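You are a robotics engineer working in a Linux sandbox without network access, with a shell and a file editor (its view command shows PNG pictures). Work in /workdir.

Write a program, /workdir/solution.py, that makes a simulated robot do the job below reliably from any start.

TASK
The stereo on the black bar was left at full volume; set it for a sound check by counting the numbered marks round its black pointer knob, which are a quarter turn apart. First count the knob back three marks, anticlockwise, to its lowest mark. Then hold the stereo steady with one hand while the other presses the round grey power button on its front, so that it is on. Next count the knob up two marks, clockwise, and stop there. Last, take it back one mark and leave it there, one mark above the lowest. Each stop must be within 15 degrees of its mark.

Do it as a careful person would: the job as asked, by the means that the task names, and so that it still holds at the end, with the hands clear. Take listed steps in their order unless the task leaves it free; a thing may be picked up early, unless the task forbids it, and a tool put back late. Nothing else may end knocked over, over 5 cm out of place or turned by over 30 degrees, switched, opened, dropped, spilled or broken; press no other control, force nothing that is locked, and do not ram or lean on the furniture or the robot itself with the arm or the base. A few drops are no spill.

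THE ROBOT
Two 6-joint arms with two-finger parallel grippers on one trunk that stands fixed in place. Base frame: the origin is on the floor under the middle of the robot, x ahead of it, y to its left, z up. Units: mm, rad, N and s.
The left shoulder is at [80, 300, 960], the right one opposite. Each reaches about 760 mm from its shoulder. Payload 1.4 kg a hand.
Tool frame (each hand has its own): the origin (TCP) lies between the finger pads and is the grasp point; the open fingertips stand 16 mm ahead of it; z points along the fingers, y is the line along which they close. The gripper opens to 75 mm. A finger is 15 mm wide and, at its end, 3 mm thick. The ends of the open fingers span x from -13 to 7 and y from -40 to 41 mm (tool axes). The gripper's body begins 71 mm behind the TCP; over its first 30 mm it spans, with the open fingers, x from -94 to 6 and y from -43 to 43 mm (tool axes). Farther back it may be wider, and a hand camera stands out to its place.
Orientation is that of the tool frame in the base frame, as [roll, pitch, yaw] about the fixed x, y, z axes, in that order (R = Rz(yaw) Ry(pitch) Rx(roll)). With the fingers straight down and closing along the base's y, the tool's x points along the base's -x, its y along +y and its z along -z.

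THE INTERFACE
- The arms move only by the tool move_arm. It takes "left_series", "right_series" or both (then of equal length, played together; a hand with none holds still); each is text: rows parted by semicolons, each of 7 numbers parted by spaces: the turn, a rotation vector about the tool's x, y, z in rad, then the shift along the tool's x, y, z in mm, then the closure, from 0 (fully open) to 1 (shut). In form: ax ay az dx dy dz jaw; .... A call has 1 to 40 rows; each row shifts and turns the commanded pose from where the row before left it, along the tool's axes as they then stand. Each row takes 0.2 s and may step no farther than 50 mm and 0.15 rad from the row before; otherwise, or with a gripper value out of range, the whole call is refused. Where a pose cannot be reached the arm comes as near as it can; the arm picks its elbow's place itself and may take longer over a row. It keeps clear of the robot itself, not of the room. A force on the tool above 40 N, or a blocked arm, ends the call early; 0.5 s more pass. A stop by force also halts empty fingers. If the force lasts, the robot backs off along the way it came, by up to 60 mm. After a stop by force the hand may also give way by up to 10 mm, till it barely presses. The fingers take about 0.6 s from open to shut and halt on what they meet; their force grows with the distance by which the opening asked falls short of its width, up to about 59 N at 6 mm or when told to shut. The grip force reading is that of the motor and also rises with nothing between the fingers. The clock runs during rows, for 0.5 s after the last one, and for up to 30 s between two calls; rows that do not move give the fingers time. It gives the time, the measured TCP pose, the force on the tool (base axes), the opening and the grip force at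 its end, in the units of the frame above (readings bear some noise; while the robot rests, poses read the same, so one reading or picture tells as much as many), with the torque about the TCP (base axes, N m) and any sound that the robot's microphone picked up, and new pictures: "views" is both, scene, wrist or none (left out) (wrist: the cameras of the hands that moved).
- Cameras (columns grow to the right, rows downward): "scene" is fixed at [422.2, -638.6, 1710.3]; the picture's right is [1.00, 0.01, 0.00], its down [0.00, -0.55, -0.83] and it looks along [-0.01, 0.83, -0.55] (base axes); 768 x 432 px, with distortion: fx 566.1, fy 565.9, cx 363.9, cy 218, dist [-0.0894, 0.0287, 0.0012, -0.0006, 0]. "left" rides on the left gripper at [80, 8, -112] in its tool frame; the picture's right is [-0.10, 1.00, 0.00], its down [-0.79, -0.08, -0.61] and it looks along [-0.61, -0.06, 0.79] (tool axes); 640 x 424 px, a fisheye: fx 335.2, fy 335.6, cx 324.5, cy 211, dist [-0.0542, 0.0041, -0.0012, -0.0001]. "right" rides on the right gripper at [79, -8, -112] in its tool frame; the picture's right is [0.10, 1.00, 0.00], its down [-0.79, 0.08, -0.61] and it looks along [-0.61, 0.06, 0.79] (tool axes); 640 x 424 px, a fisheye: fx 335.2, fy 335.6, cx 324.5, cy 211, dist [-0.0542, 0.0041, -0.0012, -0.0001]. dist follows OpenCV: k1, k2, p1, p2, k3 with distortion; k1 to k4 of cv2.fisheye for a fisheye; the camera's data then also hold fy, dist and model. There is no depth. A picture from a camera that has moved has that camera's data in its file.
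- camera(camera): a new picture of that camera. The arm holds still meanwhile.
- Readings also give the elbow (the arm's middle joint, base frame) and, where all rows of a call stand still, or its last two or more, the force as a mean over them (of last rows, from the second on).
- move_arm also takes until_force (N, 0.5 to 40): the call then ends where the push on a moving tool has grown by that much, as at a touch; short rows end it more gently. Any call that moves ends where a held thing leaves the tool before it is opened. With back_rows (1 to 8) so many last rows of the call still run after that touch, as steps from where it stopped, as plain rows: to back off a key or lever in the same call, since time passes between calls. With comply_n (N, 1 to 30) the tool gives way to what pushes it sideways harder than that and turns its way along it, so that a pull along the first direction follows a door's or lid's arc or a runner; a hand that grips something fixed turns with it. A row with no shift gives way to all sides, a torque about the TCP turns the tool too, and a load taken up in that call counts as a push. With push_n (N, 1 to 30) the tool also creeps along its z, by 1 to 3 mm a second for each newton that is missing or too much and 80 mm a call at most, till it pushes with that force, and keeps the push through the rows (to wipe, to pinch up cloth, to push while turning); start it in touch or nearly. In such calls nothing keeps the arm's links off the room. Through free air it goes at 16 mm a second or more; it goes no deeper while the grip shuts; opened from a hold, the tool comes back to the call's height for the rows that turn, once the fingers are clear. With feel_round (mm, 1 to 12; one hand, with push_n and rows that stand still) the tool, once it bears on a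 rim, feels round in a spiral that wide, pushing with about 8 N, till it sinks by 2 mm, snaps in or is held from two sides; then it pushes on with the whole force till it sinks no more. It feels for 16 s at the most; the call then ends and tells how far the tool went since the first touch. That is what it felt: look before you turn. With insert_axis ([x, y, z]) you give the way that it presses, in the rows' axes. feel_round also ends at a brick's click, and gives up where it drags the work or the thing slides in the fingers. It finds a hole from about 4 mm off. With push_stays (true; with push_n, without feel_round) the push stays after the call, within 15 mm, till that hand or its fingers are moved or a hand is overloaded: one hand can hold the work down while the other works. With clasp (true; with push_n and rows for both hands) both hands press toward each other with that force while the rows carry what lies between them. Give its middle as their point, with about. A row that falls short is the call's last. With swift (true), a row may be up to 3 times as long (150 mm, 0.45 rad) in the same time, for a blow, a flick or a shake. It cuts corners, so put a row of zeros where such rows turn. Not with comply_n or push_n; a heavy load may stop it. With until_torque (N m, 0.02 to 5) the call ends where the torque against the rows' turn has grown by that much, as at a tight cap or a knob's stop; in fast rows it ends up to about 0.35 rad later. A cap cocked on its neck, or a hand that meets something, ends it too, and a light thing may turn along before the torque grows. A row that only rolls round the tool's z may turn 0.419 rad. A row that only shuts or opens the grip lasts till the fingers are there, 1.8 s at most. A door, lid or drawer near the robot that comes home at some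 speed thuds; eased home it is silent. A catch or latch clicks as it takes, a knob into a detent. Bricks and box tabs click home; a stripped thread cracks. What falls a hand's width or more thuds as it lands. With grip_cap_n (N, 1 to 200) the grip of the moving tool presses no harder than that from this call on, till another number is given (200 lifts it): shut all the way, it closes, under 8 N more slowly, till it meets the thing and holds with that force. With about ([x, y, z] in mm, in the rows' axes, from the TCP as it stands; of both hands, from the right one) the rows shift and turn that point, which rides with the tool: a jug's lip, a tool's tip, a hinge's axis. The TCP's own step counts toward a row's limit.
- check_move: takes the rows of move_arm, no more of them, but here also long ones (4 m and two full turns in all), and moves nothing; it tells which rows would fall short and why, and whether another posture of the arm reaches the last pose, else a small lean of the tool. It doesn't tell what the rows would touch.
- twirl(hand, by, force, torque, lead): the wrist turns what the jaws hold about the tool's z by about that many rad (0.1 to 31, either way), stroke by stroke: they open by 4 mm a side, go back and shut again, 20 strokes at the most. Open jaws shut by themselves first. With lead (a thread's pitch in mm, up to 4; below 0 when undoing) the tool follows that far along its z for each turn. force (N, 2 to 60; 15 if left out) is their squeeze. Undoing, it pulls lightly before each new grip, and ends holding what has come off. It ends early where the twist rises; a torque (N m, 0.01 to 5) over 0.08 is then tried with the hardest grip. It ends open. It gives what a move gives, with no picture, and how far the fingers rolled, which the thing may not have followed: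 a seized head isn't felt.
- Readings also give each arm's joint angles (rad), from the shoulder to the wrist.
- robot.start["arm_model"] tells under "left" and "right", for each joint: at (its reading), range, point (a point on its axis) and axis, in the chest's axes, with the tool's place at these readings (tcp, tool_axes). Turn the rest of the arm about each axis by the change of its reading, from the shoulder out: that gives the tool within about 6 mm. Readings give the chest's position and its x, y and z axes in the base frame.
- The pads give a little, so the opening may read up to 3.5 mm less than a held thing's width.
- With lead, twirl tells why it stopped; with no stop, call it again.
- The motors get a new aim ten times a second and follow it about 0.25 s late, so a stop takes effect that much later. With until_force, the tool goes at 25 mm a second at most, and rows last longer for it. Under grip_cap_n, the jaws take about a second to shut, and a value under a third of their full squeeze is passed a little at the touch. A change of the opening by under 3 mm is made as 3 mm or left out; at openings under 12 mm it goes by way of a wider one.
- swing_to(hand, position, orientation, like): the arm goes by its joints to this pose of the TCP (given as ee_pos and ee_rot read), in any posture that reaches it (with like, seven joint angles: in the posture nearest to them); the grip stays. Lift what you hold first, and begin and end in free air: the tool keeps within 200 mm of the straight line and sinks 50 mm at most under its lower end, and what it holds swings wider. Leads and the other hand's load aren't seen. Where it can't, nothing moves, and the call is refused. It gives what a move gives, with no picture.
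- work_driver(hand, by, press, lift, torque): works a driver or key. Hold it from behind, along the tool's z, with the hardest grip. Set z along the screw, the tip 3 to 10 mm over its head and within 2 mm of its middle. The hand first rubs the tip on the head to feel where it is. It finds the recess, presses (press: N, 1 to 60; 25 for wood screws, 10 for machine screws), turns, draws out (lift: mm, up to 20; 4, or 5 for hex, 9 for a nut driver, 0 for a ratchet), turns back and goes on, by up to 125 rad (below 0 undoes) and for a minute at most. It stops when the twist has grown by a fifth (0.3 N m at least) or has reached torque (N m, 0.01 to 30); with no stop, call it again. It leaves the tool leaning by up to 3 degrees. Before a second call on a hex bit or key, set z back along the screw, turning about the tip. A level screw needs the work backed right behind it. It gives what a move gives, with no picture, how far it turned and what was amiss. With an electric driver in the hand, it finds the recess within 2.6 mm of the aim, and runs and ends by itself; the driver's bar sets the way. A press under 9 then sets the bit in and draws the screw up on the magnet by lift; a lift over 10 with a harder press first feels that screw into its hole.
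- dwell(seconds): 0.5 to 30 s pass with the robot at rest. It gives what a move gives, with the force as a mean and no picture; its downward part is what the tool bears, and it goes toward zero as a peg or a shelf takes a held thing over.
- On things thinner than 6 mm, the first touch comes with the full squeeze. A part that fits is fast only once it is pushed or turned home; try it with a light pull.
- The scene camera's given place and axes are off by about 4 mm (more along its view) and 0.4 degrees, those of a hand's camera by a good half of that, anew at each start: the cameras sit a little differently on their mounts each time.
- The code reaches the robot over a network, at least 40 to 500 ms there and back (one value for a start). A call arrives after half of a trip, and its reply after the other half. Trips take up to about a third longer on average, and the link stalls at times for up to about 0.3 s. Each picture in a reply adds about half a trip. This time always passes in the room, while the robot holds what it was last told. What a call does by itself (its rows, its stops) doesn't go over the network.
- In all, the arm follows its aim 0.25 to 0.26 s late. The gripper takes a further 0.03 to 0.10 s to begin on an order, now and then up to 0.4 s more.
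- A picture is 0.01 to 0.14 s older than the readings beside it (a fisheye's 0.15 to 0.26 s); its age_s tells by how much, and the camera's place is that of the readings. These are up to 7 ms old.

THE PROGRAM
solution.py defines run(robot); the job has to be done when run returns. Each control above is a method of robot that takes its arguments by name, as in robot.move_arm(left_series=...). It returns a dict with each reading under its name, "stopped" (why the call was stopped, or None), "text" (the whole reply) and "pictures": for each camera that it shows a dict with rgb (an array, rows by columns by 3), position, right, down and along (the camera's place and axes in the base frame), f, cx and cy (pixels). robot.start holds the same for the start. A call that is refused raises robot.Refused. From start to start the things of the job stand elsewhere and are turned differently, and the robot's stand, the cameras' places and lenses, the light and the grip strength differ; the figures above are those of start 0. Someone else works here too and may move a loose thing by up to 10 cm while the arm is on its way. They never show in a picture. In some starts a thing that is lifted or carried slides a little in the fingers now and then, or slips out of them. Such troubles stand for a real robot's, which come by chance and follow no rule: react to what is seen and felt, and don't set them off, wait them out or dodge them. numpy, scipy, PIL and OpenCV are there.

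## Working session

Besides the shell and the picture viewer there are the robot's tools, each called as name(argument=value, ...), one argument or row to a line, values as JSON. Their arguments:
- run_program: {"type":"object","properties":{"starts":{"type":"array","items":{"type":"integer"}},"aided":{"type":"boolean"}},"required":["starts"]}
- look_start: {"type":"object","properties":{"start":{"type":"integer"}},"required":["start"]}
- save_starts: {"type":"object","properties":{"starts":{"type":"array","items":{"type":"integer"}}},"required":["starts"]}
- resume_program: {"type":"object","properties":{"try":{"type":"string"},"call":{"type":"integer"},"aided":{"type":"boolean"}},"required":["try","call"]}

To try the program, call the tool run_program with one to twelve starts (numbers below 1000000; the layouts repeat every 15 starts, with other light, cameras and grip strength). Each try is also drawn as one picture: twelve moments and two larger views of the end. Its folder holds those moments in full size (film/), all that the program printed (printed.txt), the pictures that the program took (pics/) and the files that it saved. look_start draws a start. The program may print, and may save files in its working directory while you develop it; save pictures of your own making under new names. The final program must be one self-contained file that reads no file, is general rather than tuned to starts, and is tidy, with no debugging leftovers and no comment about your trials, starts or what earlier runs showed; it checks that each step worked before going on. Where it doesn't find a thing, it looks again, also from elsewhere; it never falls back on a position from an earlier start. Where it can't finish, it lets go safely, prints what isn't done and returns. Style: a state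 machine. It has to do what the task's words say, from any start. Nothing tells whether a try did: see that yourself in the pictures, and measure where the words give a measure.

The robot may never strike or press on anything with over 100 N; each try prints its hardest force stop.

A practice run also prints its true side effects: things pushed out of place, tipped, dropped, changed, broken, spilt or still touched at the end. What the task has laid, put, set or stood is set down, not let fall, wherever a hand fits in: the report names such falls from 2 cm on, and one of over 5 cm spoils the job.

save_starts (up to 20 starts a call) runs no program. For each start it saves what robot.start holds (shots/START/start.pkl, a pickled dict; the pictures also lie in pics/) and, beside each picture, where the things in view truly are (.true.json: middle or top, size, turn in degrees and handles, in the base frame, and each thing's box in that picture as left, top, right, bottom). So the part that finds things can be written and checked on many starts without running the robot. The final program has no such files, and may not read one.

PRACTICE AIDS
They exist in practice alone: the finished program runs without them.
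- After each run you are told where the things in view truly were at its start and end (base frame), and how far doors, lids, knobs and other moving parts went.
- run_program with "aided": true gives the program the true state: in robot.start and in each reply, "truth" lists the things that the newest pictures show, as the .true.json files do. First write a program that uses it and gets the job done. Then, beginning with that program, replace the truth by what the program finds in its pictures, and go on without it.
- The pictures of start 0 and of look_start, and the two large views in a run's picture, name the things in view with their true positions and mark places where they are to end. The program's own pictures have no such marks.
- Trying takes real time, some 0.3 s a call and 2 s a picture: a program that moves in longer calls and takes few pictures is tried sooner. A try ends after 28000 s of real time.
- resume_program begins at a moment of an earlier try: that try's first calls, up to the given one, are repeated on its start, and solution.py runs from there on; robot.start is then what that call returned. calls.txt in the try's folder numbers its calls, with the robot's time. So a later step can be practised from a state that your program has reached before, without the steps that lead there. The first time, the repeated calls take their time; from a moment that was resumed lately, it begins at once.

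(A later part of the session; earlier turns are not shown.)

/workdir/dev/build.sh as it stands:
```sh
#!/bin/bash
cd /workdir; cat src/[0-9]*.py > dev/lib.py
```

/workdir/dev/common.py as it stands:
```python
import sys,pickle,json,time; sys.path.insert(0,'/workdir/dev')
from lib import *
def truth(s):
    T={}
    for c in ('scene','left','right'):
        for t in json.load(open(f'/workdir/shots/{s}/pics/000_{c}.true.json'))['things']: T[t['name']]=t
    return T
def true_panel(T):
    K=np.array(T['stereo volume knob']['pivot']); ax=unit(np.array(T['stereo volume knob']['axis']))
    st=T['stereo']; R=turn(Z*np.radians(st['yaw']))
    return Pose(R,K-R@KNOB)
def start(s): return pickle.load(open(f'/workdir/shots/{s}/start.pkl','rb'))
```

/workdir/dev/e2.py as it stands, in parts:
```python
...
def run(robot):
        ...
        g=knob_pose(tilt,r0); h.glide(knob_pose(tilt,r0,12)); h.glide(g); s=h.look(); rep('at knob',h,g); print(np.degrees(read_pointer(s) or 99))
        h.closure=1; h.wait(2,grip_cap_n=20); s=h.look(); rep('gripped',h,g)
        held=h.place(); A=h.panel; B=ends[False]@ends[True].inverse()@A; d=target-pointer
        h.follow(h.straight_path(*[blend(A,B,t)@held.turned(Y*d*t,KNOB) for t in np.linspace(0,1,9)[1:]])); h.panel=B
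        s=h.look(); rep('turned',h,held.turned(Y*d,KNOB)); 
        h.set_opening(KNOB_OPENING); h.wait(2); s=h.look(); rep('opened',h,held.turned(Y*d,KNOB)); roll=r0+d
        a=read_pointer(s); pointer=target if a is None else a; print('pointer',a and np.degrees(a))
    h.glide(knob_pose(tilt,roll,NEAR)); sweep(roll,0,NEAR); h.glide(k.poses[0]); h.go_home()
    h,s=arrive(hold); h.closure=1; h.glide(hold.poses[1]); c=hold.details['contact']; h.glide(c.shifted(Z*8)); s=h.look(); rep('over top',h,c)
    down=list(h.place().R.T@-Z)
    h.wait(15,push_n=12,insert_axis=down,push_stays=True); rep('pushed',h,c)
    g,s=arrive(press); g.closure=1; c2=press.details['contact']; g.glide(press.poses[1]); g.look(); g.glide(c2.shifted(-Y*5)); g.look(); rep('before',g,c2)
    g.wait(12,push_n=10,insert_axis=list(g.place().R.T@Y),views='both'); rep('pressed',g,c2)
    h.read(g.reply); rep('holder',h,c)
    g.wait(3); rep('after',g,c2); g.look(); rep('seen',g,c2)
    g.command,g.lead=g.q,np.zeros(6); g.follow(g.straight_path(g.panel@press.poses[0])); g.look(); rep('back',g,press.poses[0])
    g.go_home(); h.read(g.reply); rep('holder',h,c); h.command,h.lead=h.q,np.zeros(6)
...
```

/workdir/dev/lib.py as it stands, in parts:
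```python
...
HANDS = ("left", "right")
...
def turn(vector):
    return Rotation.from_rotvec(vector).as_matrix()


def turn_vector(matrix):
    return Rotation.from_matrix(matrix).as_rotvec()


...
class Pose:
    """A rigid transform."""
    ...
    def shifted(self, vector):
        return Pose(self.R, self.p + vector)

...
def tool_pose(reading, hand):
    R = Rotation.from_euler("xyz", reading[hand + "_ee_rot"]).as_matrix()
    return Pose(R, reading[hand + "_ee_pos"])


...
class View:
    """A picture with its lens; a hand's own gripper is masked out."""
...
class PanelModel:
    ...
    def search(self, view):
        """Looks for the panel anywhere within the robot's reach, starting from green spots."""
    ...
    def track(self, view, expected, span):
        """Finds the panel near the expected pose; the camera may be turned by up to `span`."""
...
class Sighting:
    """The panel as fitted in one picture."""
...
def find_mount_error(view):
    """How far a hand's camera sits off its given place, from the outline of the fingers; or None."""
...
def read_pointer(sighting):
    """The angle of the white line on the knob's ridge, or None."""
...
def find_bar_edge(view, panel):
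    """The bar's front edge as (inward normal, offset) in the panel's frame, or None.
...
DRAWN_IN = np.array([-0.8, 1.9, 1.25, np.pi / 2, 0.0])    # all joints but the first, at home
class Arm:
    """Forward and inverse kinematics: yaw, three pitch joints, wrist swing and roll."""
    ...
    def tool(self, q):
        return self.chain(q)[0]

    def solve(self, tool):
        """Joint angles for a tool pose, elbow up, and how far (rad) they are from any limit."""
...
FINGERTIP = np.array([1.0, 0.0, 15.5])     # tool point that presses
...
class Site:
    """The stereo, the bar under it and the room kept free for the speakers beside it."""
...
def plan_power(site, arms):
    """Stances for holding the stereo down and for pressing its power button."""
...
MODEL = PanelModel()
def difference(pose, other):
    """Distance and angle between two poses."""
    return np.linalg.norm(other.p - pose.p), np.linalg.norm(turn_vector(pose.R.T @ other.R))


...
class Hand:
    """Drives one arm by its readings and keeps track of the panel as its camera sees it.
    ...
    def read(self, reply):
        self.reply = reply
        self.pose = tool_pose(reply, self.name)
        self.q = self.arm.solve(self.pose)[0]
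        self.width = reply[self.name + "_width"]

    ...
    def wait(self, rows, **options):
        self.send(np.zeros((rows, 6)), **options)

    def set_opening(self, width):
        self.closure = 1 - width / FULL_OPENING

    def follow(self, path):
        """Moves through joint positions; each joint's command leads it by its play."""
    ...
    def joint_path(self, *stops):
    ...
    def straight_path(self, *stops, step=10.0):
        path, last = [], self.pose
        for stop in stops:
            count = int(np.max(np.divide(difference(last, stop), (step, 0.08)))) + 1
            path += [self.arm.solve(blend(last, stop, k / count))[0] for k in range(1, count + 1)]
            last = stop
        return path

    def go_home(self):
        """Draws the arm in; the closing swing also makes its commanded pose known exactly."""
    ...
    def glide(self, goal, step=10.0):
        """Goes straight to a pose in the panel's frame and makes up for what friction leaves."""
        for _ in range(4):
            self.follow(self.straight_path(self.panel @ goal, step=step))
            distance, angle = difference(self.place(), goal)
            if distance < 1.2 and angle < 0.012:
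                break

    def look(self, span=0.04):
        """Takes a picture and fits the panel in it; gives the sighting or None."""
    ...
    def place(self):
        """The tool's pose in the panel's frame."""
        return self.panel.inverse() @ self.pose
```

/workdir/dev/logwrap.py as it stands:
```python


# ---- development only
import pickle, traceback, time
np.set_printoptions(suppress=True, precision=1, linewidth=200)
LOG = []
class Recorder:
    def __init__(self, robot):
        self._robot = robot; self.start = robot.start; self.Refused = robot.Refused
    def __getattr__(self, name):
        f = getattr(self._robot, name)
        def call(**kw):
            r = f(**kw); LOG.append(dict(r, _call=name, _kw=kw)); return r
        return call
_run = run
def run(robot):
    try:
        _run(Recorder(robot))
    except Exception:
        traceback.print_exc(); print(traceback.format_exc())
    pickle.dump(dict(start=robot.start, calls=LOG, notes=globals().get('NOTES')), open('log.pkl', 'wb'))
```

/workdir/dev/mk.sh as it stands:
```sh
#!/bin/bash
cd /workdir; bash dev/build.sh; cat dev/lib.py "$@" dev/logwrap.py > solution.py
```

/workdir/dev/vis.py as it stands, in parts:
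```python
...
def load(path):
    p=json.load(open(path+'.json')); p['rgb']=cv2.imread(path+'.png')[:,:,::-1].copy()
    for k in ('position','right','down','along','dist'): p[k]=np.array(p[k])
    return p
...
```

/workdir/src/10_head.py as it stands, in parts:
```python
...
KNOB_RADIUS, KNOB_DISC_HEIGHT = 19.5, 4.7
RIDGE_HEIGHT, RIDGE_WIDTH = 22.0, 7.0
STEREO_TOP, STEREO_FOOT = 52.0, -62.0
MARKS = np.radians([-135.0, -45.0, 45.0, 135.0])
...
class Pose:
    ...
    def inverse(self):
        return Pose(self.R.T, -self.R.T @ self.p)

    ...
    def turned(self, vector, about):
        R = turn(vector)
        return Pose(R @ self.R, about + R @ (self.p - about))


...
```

```bash
cd /workdir; cat > dev/mont.py <<'E'
import sys,pickle,cv2,numpy as np
log=pickle.load(open(sys.argv[1]+'/log.pkl','rb'))['calls']
ims=[]
for a in sys.argv[2:]:
    i=int(a)-1
    for name,p in log[i].get('pictures',{}).items():
        im=p['rgb'][:,:,::-1]; im=im if name=='scene' else im[::-1,::-1]
        im=(255*(im/255.)**0.7).astype(np.uint8); im=cv2.resize(im,(640,424)); cv2.putText(im,f'{a} {name}',(10,30),0,1,(0,255,255),2); ims.append(im)
while len(ims)%3: ims.append(ims[0]*0)
cv2.imwrite('/workdir/dev/m0.png',np.vstack([np.hstack(ims[i:i+3]) for i in range(0,len(ims),3)]))
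E
python3 dev/mont.py runs/009_start4 23 25 40 93 94 96 98; head -12 runs/009_start4/printed.txt; python3 - <<'E'
import pickle
L=pickle.load(open('/workdir/runs/009_start4/log.pkl','rb'))['calls']
print(L[78]['text']); print({k:v for k,v in L[93].items() if k not in('pictures','text')})
print([(i+1,c['heard']) for i,c in enumerate(L) if c.get('heard')])
E
```

```text
mount [0.  2.3 1.7]
pointer 137.37367998719733
12 end: w 61.9 gf 0.0 F [-0.1  0.2  1.6] M [-0.04, -0.0, 0.03] err [ 0.  -0.1  4.5] [ 0.  -0.1  1.2] 
134.27251391556666
14 end: w 61.9 gf 0.1 F [-0.6  4.   1.6] M [-0.05, -0.05, -0.02] err [-1.5  2.8 -0.4] [-2.6  0.  -0.2] 
133.24410648283492
23 at knob: w 61.9 gf 0.1 F [0.8 4.9 0.2] M [-0.02, -0.02, 0.02] err [0.8 1.4 0.3] [ 0.6  0.2 -0. ] 
134.51795549512343
25 gripped: w 40.1 gf 17.4 F [0.8 5.3 0.5] M [-0.13, 0.0, 0.03] err [0.2 1.2 0.4] [ 0.1  0.3 -0. ] 
27 turned: w 40.1 gf 17.3 F [0.2 1.8 1.3] M [-0.18, 0.03, 0.06] err [ 0.6 -0.1 -0.8] [0.2 0.3 0.5] 
29 opened: w 62.1 gf 0.0 F [-0.3  0.4  1.2] M [-0.07, 0.06, 0.03] err [1.3 0.1 0.2] [0.2 0.2 0.2] 
pointer 42.84156681036733
clock: 136.3
left_ee_pos: [222.5, 300.5, 1109.6]
left_ee_rot: [-3.14, 0.796, 3.14]
left_wrist_force: [-0.5, 1.8, -0.6]
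left_mean force: [-0.51, 1.37, -0.61]
left_moment: [-0.02, -0.06, -0.02]
left_width: 75.1
left_grasp_force: 0.1
left_joint angles: [-0.012, -0.799, 0.0, 1.897, 1.248, 1.559, -0.01]
left_elbow: [-108.9, 298.0, 1143.9]
right_ee_pos: [664.7, -125.6, 1163.4]
right_ee_rot: [-1.286, 1.55, -1.157]
right_wrist_force: [4.0, 2.0, 6.9]
right_mean force: [8.45, 3.2, 6.36]
right_still pressing with: 12
right_moment: [0.0, -0.14, 0.0]
right_width: 0.0
right_grasp_force: 6.4
right_joint angles: [0.337, 0.471, 0.0, 1.299, -0.204, 1.778, -0.021]
right_elbow: [191.9, -254.0, 1195.0]
right joints allow a turn about the tool's z of: [2.094, -1.92]
chest position: [-0.1, 0.1, 960.1]
chest axes: [[1.0, 0.0, 0.0002], [0.0, 1.0, 0.0], [-0.0002, 0.0, 1.0]]
{'stopped': None, 'clock': 156.7, 'left_ee_pos': [585.8, 179.8, 1065.5], 'left_ee_rot': [3.018, 1.192, -3.123], 'left_wrist_force': [-16.2, 1.2, 0.2], 'left_mean force': [-14.69, 2.03, -1.6], 'left_moment': [-0.14, -0.42, 0.04], 'left_width': 0.0, 'left_grasp_force': 41.2, 'left_joint angles': [0.353, 0.29, 0.0, 1.581, 0.122, 2.039, 0.152], 'left_elbow': [149.9, 267.1, 1213.0], 'right_ee_pos': [664.3, -126.1, 1163.4], 'right_ee_rot': [-0.29, 1.524, -0.157], 'right_wrist_force': [3.0, 2.2, 7.4], 'right_mean force': [4.15, 2.08, 7.14], 'right_still pressing with': 12, 'right_moment': [-0.11, 0.3, -0.11], 'right_width': 0.0, 'right_grasp_force': 6.8, 'right_joint angles': [0.335, 0.459, 0.0, 1.351, -0.286, 1.772, -0.023], 'right_elbow': [190.0, -255.1, 1197.0], "left joints allow a turn about the tool's z of": [2.094, -1.92], 'chest position': [-0.4, 0.1, 960.1], 'chest axes': [[1.0, 0.0, 0.0005], [0.0, 1.0, 0.0], [-0.0005, 0.0, 1.0]], 'heard': 'click', '_call': 'move_arm', '_kw': {'left_series': '0.00000 0.00000 0.00000 0.00000 0.00000 0.00000 1.00000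; 0.00000 0.00000 0.00000 0.00000 0.00000 0.00000 1.00000; 0.00000 0.00000 0.00000 0.00000 0.00000 0.00000 1.00000; 0.00000 0.00000 0.00000 0.00000 0.00000 0.00000 1.00000; 0.00000 0.00000 0.00000 0.00000 0.00000 0.00000 1.00000; 0.00000 0.00000 0.00000 0.00000 0.00000 0.00000 1.00000; 0.00000 0.00000 0.00000 0.00000 0.00000 0.00000 1.00000; 0.00000 0.00000 0.00000 0.00000 0.00000 0.00000 1.00000; 0.00000 0.00000 0.00000 0.00000 0.00000 0.00000 1.00000; 0.00000 0.00000 0.00000 0.00000 0.00000 0.00000 1.00000; 0.00000 0.00000 0.00000 0.00000 0.00000 0.00000 1.00000; 0.00000 0.00000 0.00000 0.00000 0.00000 0.00000 1.00000', 'push_n': 10, 'insert_axis': [np.float64(-0.2617167728972576), np.float64(0.001624535098109094), np.float64(0.9651433529118648)], 'views': 'both'}}
[(94, 'click')]
```

View /workdir/dev/m0.png

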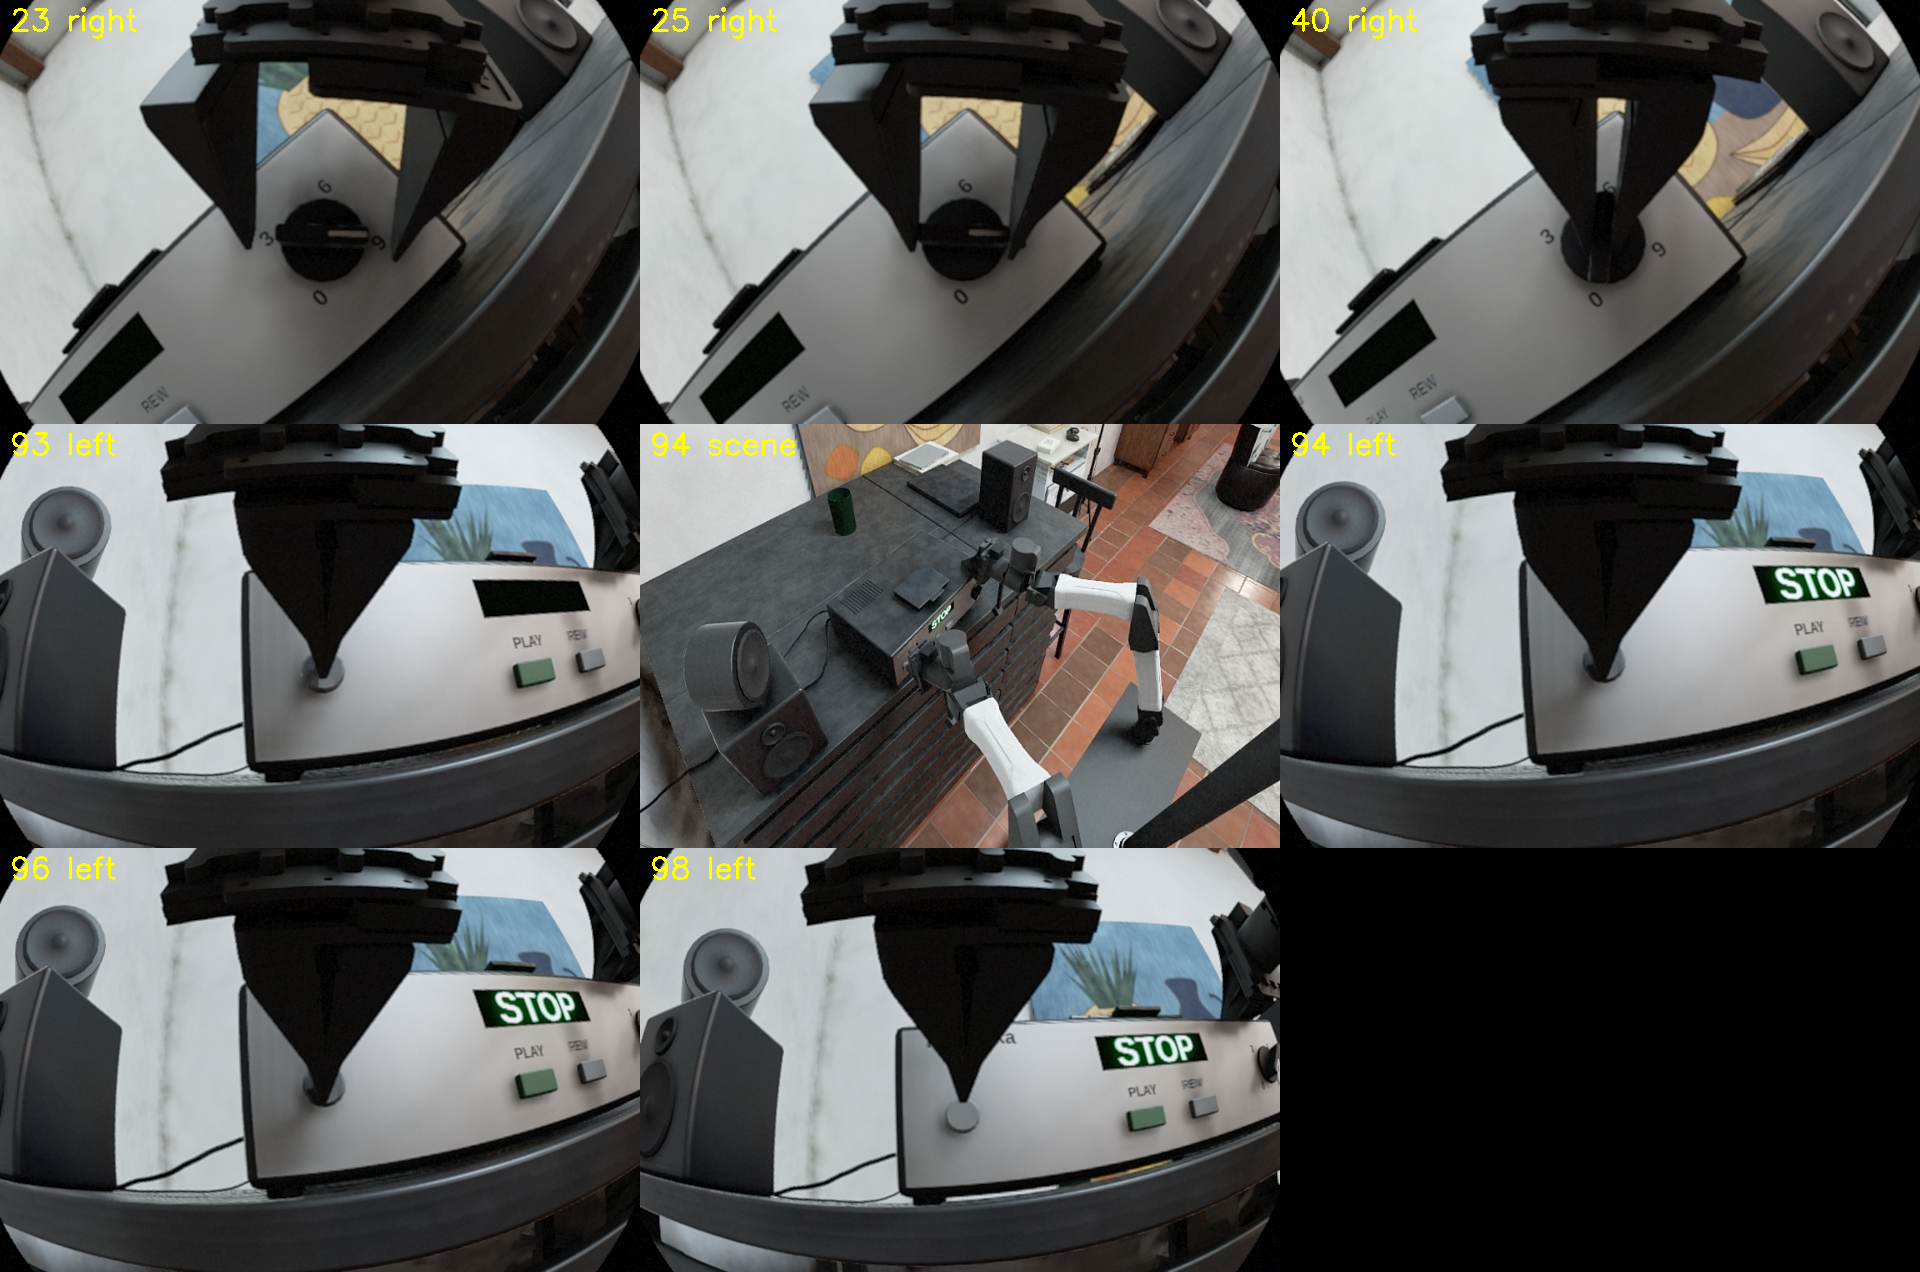

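View /workdir/runs/009_start4/film.png

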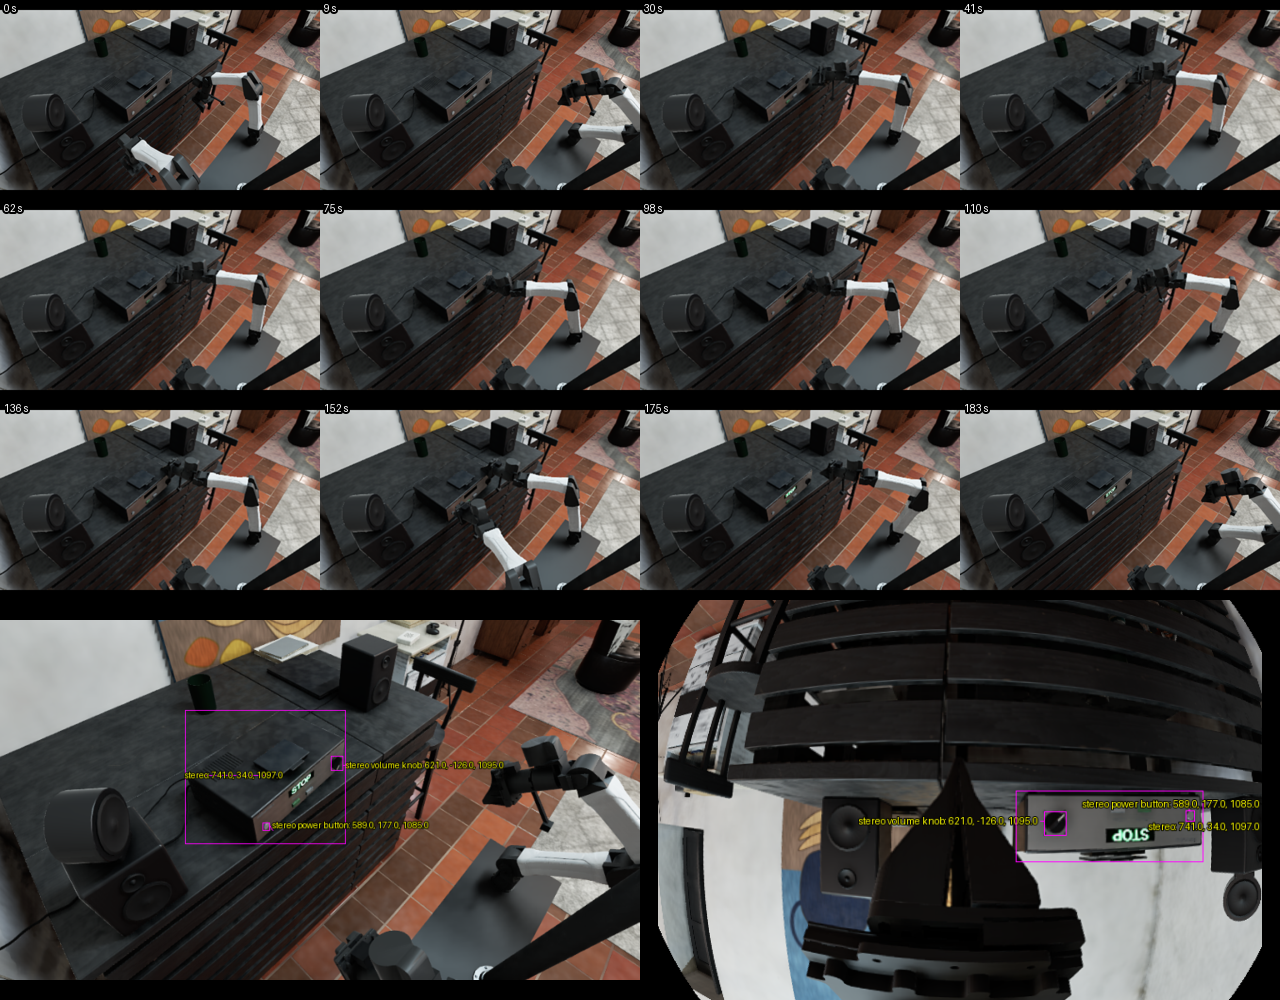

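```bash
cd /workdir/dev; cat > t23.py <<'E'
from common import *
import glob,lib
S=[]
for f in sorted(glob.glob('../runs/008_*/log.pkl')):
    L=pickle.load(open(f,'rb'))
    for tag,h,i,R,p in L['notes']:
        c=L['calls'][i]; v=View(c['pictures'][h],tool_pose(c,h),c[h+'_width'])
        s=Sighting(v,Pose(R,p),np.zeros(1),np.ones(1,bool),np.ones(1,bool)); a=read_pointer(s)
        if a is not None and abs(a-2.35)<.3: S.append(s)
for H in (22,21,20.5,20,19,18):
    lib.RIDGE_HEIGHT=H; a=np.degrees([read_pointer(s) or np.nan for s in S])-135; print(H,np.isnan(a).sum(),np.nanmean(a).round(2),np.nanstd(a).round(2),np.nanmax(abs(a)).round(1))
E
python3 t23.py
cat > e3.py <<'E'
NOTES=[]
K=np.array([80,80,80,10,10,10.])
def jac(arm,q,pt):
    T=arm.tool(q); J=[]
    for d in np.eye(6)*1e-4:
        U=arm.tool(q+d); J.append(np.r_[(U(pt)-T(pt))/1000,turn_vector(U.R@T.R.T)]/1e-4)
    return np.array(J)
def run(robot):
    hands={n:Hand(robot,n) for n in HANDS}
    for h in hands.values(): h.go_home()
    v=View(robot.camera(camera='scene')['pictures']['scene']); g=MODEL.search(v); P=v.camera@g.seen
    P=Pose(turn(Z*np.arctan2(P.R[1,0],P.R[0,0])),P.p); edge=find_bar_edge(v,P)
    site=Site(P,edge); arms=[h.arm for h in hands.values()]
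    hold,press=plan_power(site,arms)
    def rep(tag,h,goal):
        r=h.reply; pl=h.place(); tau=jac(h.arm,h.q,np.zeros(3))@np.r_[r[h.name+'_wrist_force'],r[h.name+'_moment']]; e=h.command-h.q
        print(f"{len(LOG)} {tag}: F {h.panel.R.T@r[h.name+'_wrist_force']} err {pl(FINGERTIP)-goal(FINGERTIP)} {np.degrees(turn_vector(pl.R@goal.R.T))} K",[round(-t/x) if abs(x)>0.025 else None for t,x in zip(tau,e)],r.get('heard') or '')
    def arrive(st):
        h=hands[st.arm.hand]; h.panel=P; h.set_opening(44); q=h.arm.solve(P@st.poses[0])[0]
        h.follow(h.joint_path(np.r_[q[0],DRAWN_IN],q)); s=h.look(0.12); e=find_mount_error(s.view)
        if e is not None: h.mount_error=h.mount_error+e
        h.load=np.zeros(6); h.glide(st.poses[0]); h.closure=1; h.wait(1,grip_cap_n=20); h.look(); return h
    def push(h,F):
        load=jac(h.arm,h.q,FINGERTIP)[:,:3]@h.panel.R@F/K
        h.follow(h.joint_path(h.q+(load-h.load)*.3,h.q+(load-h.load)*.6,h.q+load-h.load)); h.load=load
    h=arrive(hold); h.glide(hold.poses[1]); c=hold.details['contact']; h.glide(c.shifted(Z*8)); h.look(); rep('over top',h,c)
    h.follow(h.straight_path(h.panel@c.shifted(-Z*2),step=3)); rep('touch',h,c)
    for f in (5,10): push(h,-Z*f); rep(f'hold {f}',h,c)
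    h.look(); rep('seen',h,c)
    g=arrive(press); c2=press.details['contact']; g.glide(press.poses[1]); g.look(); g.glide(c2.shifted(-Y*6)); g.look(); rep('before',g,c2)
    g.follow(g.straight_path(g.panel@c2.shifted(Y*1),step=3)); rep('touch',g,c2)
    for f in (3,6,10,15,21,27): push(g,Y*f); rep(f'press {f}',g,c2)
    g.look(); rep('seen',g,c2); push(g,Y*0); rep('unloaded',g,c2)
    g.glide(press.poses[0]); g.look()
    g.go_home(); h.read(g.reply); rep('holder',h,c); push(h,Z*0); rep('unloaded',h,c)
    h.glide(hold.poses[1]); h.glide(hold.poses[0]); h.go_home()
    robot.camera(camera='scene')
E
bash mk.sh dev/e3.py
```

```text
22 0 0.96 2.32 5.7
21 0 1.14 1.13 2.4
20.5 0 1.23 0.77 3.0
20 0 1.32 0.92 4.0
19 0 -3.82 29.33 164.1
18 0 -9.49 41.4 169.6
```

run_program(
  starts=[21,16],
)

```text
start 21: the program ran to its end; ended at 105 s after 65 calls; force stops 0; side effects: none; picture: runs/010_start21/film.png
truly, at the start (base frame, mm): stereo volume knob middle [523.0, -126.0, 1095.0], turned to 270.0 degrees (shut 0.0, open 270.0); stereo middle [722.0, -142.0, 1097.0], turned -141.0 degrees; stereo power button middle [763.0, 62.0, 1085.0], slid to -0.0 (shut 0.0, open 3.0); loudspeaker middle [424.0, -636.0, 1152.0], turned -135.0 degrees; speaker lead middle [597.0, -552.0, 1039.0]; stereo rewind button middle [623.0, -50.0, 1070.0], slid to -0.0 (shut 0.0, open 3.0); taped carton middle [389.0, -601.0, 750.0], turned -45.0 degrees
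truly, at the end (base frame, mm): stereo volume knob middle [524.0, -126.0, 1095.0], turned to 270.0 degrees (shut 0.0, open 270.0); stereo middle [723.0, -144.0, 1097.0], turned -142.0 degrees; stereo power button middle [765.0, 60.0, 1085.0], slid to -0.0 (shut 0.0, open 3.0); loudspeaker middle [424.0, -636.0, 1152.0], turned -135.0 degrees
truly, parts that move: stereo volume knob turns from 0 (shut) to 270 (open) degrees: 270 at the start, 270 to 270 on the way, 270 at the end; stereo power button slides from 0 (shut) to 3 (open) mm: -0 at the start, -0 to 3 on the way, -0 at the end; stereo rewind button slides from 0 (shut) to 3 (open) mm: -0 at the start, -0 to -0 on the way, -0 at the end; stereo tape lid turns from 0 (shut) to 100 (open) degrees: -0 at the start, -0 to -0 on the way, -0 at the end; stereo play button slides from 0 (shut) to 3 (open) mm: -0 at the start, -0 to -0 on the way, -0 at the end
22 over top: F [ 0.2 -0.3  3.7] err [-2.9  0.6 17.1] [0.7 1.7 0. ] K [None, None, 55, 7, None, None] 
23 touch: F [-3.7  0.4  8.8] err [-1.7 -1.4 16.9] [1.  2.8 0.3] K [None, 129, 97, 17, None, None] 
24 hold 5: F [ 1.7 -1.6 10.7] err [-0.4 -2.4 12.4] [0.8 1.9 0.5] K [None, 77, 71, 8, 15, None] 
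25 hold 10: F [-0.9 -1.4 16.3] err [-1.3 -6.   7.6] [0.4 1.3 1.2] K [None, 76, 85, 10, 10, None] 
26 seen: F [-1.  -0.5 14.7] err [-5.8 -7.   7.7] [0.4 2.8 0.5] K [None, 68, 74, 9, 9, None] 
38 before: F [ 2.  -3.9 -1.1] err [ 0.1 -5.7 -0.6] [-0.1 -0.3  0.2] K [None, None, None, None, None, None] 
39 touch: F [  5.7 -11.4  -1.7] err [-1.4 -1.3  1.6] [-0.1 -0.1  0.1] K [None, None, None, None, None, None] click
40 press 3: F [ 0.3 -4.6 -0.1] err [0.1 0.7 1.3] [ 0.2  0.  -0.3] K [None, None, None, None, None, None] 
41 press 6: F [  4.2 -14.4  -1.6] err [0.8 2.1 1.5] [ 0.5 -0.1 -0.2] K [90, None, None, 34, 9, None] 
42 press 10: F [ -0.5 -10.6   1.3] err [2.1 2.9 2.1] [ 0.5 -0.1 -0.5] K [89, 81, None, 2, 10, None] 
43 press 15: F [ -0.1 -15.9   1.2] err [3.6 4.5 1.7] [ 0.7 -0.  -0.8] K [87, 94, None, 3, 11, 12] 
44 press 21: F [  4.  -28.6  -2.7] err [5.4 6.4 1.8] [ 1.1  0.1 -1.1] K [85, 50, None, 23, 9, 11] 
45 press 27: F [ -7.9 -11.2   3.9] err [7.1 9.4 2.5] [ 1.8  0.5 -1.6] K [78, 85, None, -8, 11, 11] 
46 seen: F [ -4.9 -17.    2.9] err [-1.2  1.1  1.4] [1.2 0.7 0.2] K [81, 87, None, -1, 10, 10] 
47 unloaded: F [ 6.5 -9.8 -3. ] err [-12.1  -8.8   0.3] [-0.1  0.8  2.2] K [None, None, None, None, None, None] 
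53 holder: F [ 0.8 -0.9 14.1] err [-7.1 -7.8  7.6] [0.5 3.  0.8] K [None, 68, 74, 8, 13, None] 
54 unloaded: F [ 3.4 -1.6  2.4] err [-5.2 -3.  16.9] [ 0.9  3.9 -0.3] K [None, 76, 22, 0, None, None]

start 16: the program ran to its end; ended at 91 s after 60 calls; force stops 0; side effects: none; picture: runs/010_start16/film.png
truly, at the start (base frame, mm): stereo volume knob middle [657.0, -76.0, 1095.0], turned to 270.0 degrees (shut 0.0, open 270.0); stereo middle [775.0, 86.0, 1097.0], turned -83.0 degrees; stereo power button middle [622.0, 227.0, 1085.0], slid to -0.0 (shut 0.0, open 3.0); stereo play button middle [637.0, 108.0, 1070.0], slid to -0.0 (shut 0.0, open 3.0); stereo rewind button middle [645.0, 49.0, 1070.0], slid to -0.0 (shut 0.0, open 3.0)
truly, at the end (base frame, mm): stereo volume knob middle [658.0, -74.0, 1095.0], turned to 270.0 degrees (shut 0.0, open 270.0); stereo middle [779.0, 86.0, 1097.0], turned -84.0 degrees; stereo power button middle [629.0, 230.0, 1085.0], slid to -0.0 (shut 0.0, open 3.0)
truly, parts that move: stereo volume knob turns from 0 (shut) to 270 (open) degrees: 270 at the start, 270 to 270 on the way, 270 at the end; stereo power button slides from 0 (shut) to 3 (open) mm: -0 at the start, -0 to 3 on the way, -0 at the end; stereo play button slides from 0 (shut) to 3 (open) mm: -0 at the start, -0 to -0 on the way, -0 at the end; stereo rewind button slides from 0 (shut) to 3 (open) mm: -0 at the start, -0 to -0 on the way, -0 at the end; stereo tape lid turns from 0 (shut) to 100 (open) degrees: -0 at the start, -0 to -0 on the way, -0 at the end
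17 over top: F [-0.7  0.4  2.3] err [-0.1 -0.4  7.7] [1.  0.1 0. ] K [None, None, None, 12, None, None] 
18 touch: F [-2.1  5.3  5. ] err [-0.5 -0.5  7.5] [1.6 0.3 0.1] K [None, None, None, 17, None, None] 
19 hold 5: F [-0.7  1.4  8.3] err [-2.3 -1.   4.6] [ 0.9 -0.1  0.5] K [None, 76, 86, 10, None, None] 
20 hold 10: F [-1.2  2.7 14.4] err [-3.3 -1.4  1. ] [ 0.3 -0.5  0.5] K [None, 82, 90, 11, None, None] 
21 seen: F [-2.3  2.8 13.9] err [-0.1 -0.6  7.9] [1.5 0.2 0.2] K [None, 76, 87, 10, None, None] 
35 before: F [ 0.6  2.3 -1.1] err [ 0.6 -6.2 -1.5] [ 0.2  0.2 -0. ] K [None, None, None, None, None, None] 
36 touch: F [-0.6 -5.1 -1.3] err [-0.1 -1.4  1.3] [-0.1 -0.   0. ] K [None, None, None, None, None, None] 
37 press 3: F [-0.8 -6.7 -2. ] err [-0.4 -0.1  1.5] [-0.1 -0.1  0.2] K [None, None, None, 29, None, None] click
38 press 6: F [-0.2 -6.6 -1.9] err [-0.6  1.7  1.9] [ 0.2 -0.3  0. ] K [None, None, None, 18, None, None] 
39 press 10: F [-0.5 -8.   1.1] err [-1.1  2.2  2.2] [ 0.4 -0.4  0. ] K [None, None, None, 6, None, None] 
40 press 15: F [  0.4 -10.6   2.5] err [-1.2  2.7  2.2] [ 0.5 -0.5  0.2] K [72, 94, 6, 5, None, None] 
41 press 21: F [ -1.3 -21.3  -1.5] err [-1.7  3.4  2.6] [ 0.6 -0.5  0.2] K [66, 63, 87, 12, None, None] 
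42 press 27: F [  0.2 -18.6   0.7] err [-3.2 12.1  7.8] [ 2.6 -1.4  0.7] K [74, 98, 53, 8, None, None] 
43 seen: F [  0.9 -20.1  -0.3] err [3.2 2.3 6.9] [ 1.8 -1.3  1. ] K [85, 81, 73, 10, None, None] 
44 unloaded: F [3.  8.1 2. ] err [ 7.1 -8.9 -0.7] [-0.9 -0.3  0.2] K [None, None, None, None, None, None] 
51 holder: F [-0.1  0.5 13.5] err [-1.5 -0.8  7.9] [1.4 0.2 0.6] K [None, 80, 86, 10, None, None] 
52 unloaded: F [-0.3  1.1  1.4] err [ 1.8 -0.6 14.7] [2.2 1.  0.2] K [None, None, None, 8, None, None]
```

```bash
cd /workdir; sed -i 's/RIDGE_HEIGHT, RIDGE_WIDTH = 22.0, 7.0/RIDGE_HEIGHT, RIDGE_WIDTH = 20.7, 8.0/; s/STEREO_TOP, STEREO_FOOT = 52.0/STEREO_TOP, STEREO_FOOT = 54.0/' src/10_head.py; bash dev/build.sh; cd dev; cat > t24.py <<'E'
from common import *
import glob
np.set_printoptions(suppress=True,precision=1,linewidth=200)
OUT=[]
for f in sorted(glob.glob('../runs/009_*/log.pkl')+glob.glob('../runs/010_*/log.pkl')+glob.glob('../runs/008_*/log.pkl')):
    L=pickle.load(open(f,'rb')); arms={h:Arm(L['start'],h) for h in HANDS}; P=None; app={}; err={}; seq=[]
    for i,c in enumerate(L['calls']):
        if c['_call']=='swing_to': app.pop(c['_kw']['hand'],None)
        for h,pic in c.get('pictures',{}).items():
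            if h=='scene':
                if P is None: v=View(pic); P=v.camera@MODEL.search(v).seen; P=Pose(turn(Z*np.arctan2(P.R[1,0],P.R[0,0])),P.p)
                continue
            T=tool_pose(c,h)
            if h not in err:
                e=find_mount_error(View(pic,T,c[h+'_width'])); err[h]=np.zeros(3) if e is None else e
            v=View(pic,T,c[h+'_width'],err[h]); cam=T@v.mount; first=h not in app
            s=MODEL.track(v,cam.inverse()@app.get(h,P),0.12 if first else 0.05)
            if s: app[h]=cam@s.seen; seq.append((h,first,T,app[h].inverse()@T,c[h+'_width'],i+1,s.matches))
            else: print(f,i+1,'not seen')
    OUT.append((f,P,arms['left'].tcp,seq))
pickle.dump(OUT,open('looks.pkl','wb'))
E
python3 t24.py; cat > t25.py <<'E'
from common import *
np.set_printoptions(suppress=True,precision=1,linewidth=200)
R=[]
for f,P,tcp,seq in pickle.load(open('looks.pkl','rb')):
    for a,b in zip(seq,seq[1:]):
        if b[1] or a[0]!=b[0]: continue
        (T0,G0),(T1,G1)=a[2:4],b[2:4]; d,ang=difference(T0,T1)
        if d<20 and ang<.3: continue
        A=G0@T0.inverse()@T1; D=turn_vector(P.R@G0.R@T0.R.T); o=[A.p-G1.p]
        for pv in (-tcp,-tcp-Z*70):
            pan=Pose(P.R,T0(pv)-P.R@G0(pv)); B=pan.inverse()@T1.turned(D,T1(pv)); o.append(B.p-G1.p)
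        R.append(o); print(f[8:19],a[5],b[5],'move %3.0f %.1f'%(d,ang),'skew',np.degrees(D),*o[:2],np.degrees(turn_vector(A.R@G1.R.T)))
print(np.sqrt((np.array(R)**2).mean(0)))
E
python3 t25.py
```

```text
../runs/010_start21/log.pkl 22 not seen
008_start15 6 7 move  24 0.0 skew [ 1.6 -0.6 -0.4] [-0.6 -0.6 -1. ] [-0.5 -0.9 -1.1] [-0.6  0.1  0. ]
008_start15 16 17 move  25 0.1 skew [ 2.2 -0.5  0.4] [-1.1  0.3  0.1] [-0.9 -0.2  0. ] [-0.1 -0.4  0.4]
008_start16 6 7 move  22 0.1 skew [-2.8 -3.5  2.1] [-0.3  0.5  1.2] [-0.1 -0.3 -0.4] [ 0.2 -0.  -0.1]
008_start16 12 13 move  23 0.1 skew [-3.4 -3.4  0.4] [0.2 0.4 1.8] [-0.3 -0.2  0.5] [-0.2  0.1 -0.2]
008_start22 6 7 move  30 0.1 skew [-2.5  0.2  1.8] [ 0.1  0.2 -1.9] [ 0.9  0.1 -2. ] [ 1.1 -0.   0.2]
008_start24 6 7 move  22 0.1 skew [-0.7 -3.3  0.3] [ 0.5 -0.1  0.7] [ 0.2 -0.4 -0.3] [ 0.1  0.  -0.2]
008_start24 16 17 move  23 0.0 skew [-0.5 -2.7  0.9] [-0.3  0.3  0.9] [-0.1  0.  -0. ] [-0.1  0.1  0. ]
008_start25 6 7 move  21 0.1 skew [-2.4  0.6  1.6] [-0.3  0.3 -0.1] [ 0.2 -0.  -0.2] [ 0.4  0.1 -0. ]
009_start4/ 10 12 move  40 0.8 skew [ 2.8  1.5 -2.7] [ 1.2 -1.4 -0.7] [ 1.2 -4.3 -4. ] [-0.   0.4 -0.6]
009_start4/ 12 14 move   9 1.6 skew [ 2.5  1.5 -2. ] [ 0.6  0.1 -3.2] [0.5 5.7 4. ] [ 2.4 -0.9 -0.2]
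009_start4/ 25 27 move   4 1.6 skew [ 3.2  4.  -1.8] [1.6 0.6 3.4] [ 1.  -5.1 -6.5] [-2.9  1.   0.2]
009_start4/ 29 31 move  13 1.5 skew [ 2.5  1.3 -2. ] [ 0.5  0.  -3. ] [0.6 5.3 3.9] [ 2.3 -0.8 -0.1]
009_start4/ 40 42 move   8 1.5 skew [ 3.3  3.5 -1.7] [-1.1  0.2  3.5] [-1.4 -4.7 -6.3] [-2.4  1.   0.4]
009_start4/ 44 46 move  15 1.6 skew [ 2.5  1.3 -2.1] [ 0.5  0.2 -4.1] [0.8 5.9 3. ] [ 2.6 -0.9 -0.1]
009_start4/ 53 55 move   7 1.5 skew [ 3.2  3.6 -1.7] [-0.8  0.2  3.9] [-1.5 -5.1 -5.9] [-2.5  1.   0.5]
009_start4/ 71 78 move 121 0.0 skew [ 3.1  1.5 -1.3] [ 1.4 -0.7 -1.4] [-0.4 -0.4  0.9] [ 0.1 -0.2  0.1]
009_start4/ 81 84 move  23 0.1 skew [-1.2 -4.6 -1.2] [ 2.2 -1.7  1.3] [ 1.7 -1.8 -0.2] [ 0.  -0.1 -0.2]
009_start4/ 84 89 move  42 0.0 skew [-1.1 -4.6 -1. ] [-0.6  0.7  2.8] [-1.5  0.5 -0.4] [-0.1 -0.2  0.3]
009_start4/ 96 98 move  42 0.1 skew [-0.7 -4.5 -1.4] [-0.  -0.8 -3.4] [ 1.  -1.4  0.3] [-0.1  0.2 -0.4]
010_start16 7 11 move  23 0.1 skew [-3.3 -3.5  0.4] [-2.2 -0.8  1.9] [-2.5 -1.2  0.4] [-0.1  0.1  0. ]
010_start16 11 17 move 103 0.0 skew [-3.4 -3.6  0.4] [0.9 0.6 4.9] [ 0.5 -0.2 -0.5] [-0.4  0.1 -0.2]
010_start16 26 30 move  39 0.0 skew [-1.2 -1.5 -0.2] [ 2.  -0.8  0.7] [ 1.9 -0.8 -0.3] [ 0.4  0.  -0.1]
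010_start16 35 43 move  21 0.1 skew [-1.2 -1.4 -0.1] [-6.5  9.8  0.8] [-6.5  9.9  0.5] [ 0.8 -0.1 -0.2]
010_start16 43 49 move  63 0.0 skew [-1.2 -0.6  0.2] [ 3.3 -1.8 -2. ] [ 3.  -1.8 -1.5] [-0.5  0.2 -1. ]
010_start21 7 13 move  21 0.1 skew [-6.8  2.   1.5] [-0.6 -0.7  1.2] [ 0.2 -0.4  0.3] [-0.2 -0.   0.1]
010_start21 13 26 move 139 0.0 skew [-6.9  1.8  1.4] [ 4.4  1.2 -0. ] [ 5.4 -0.4 -9.8] [-0.1 -1.5  0.6]
010_start21 32 34 move  36 0.0 skew [ 0.6 -2.4 -1.1] [1.3 0.3 0.9] [0.7 0.4 0.3] [ 0.1 -0.   0. ]
010_start21 46 51 move  61 0.0 skew [ 1.2 -2.1  0.9] [-10.8  -7.1  -1.9] [-11.8  -7.1  -1.5] [-0.2  0.2  1.5]
[[2.8 2.4 2.3]
 [3.  3.5 3.2]
 [3.  4.  4.1]]
```

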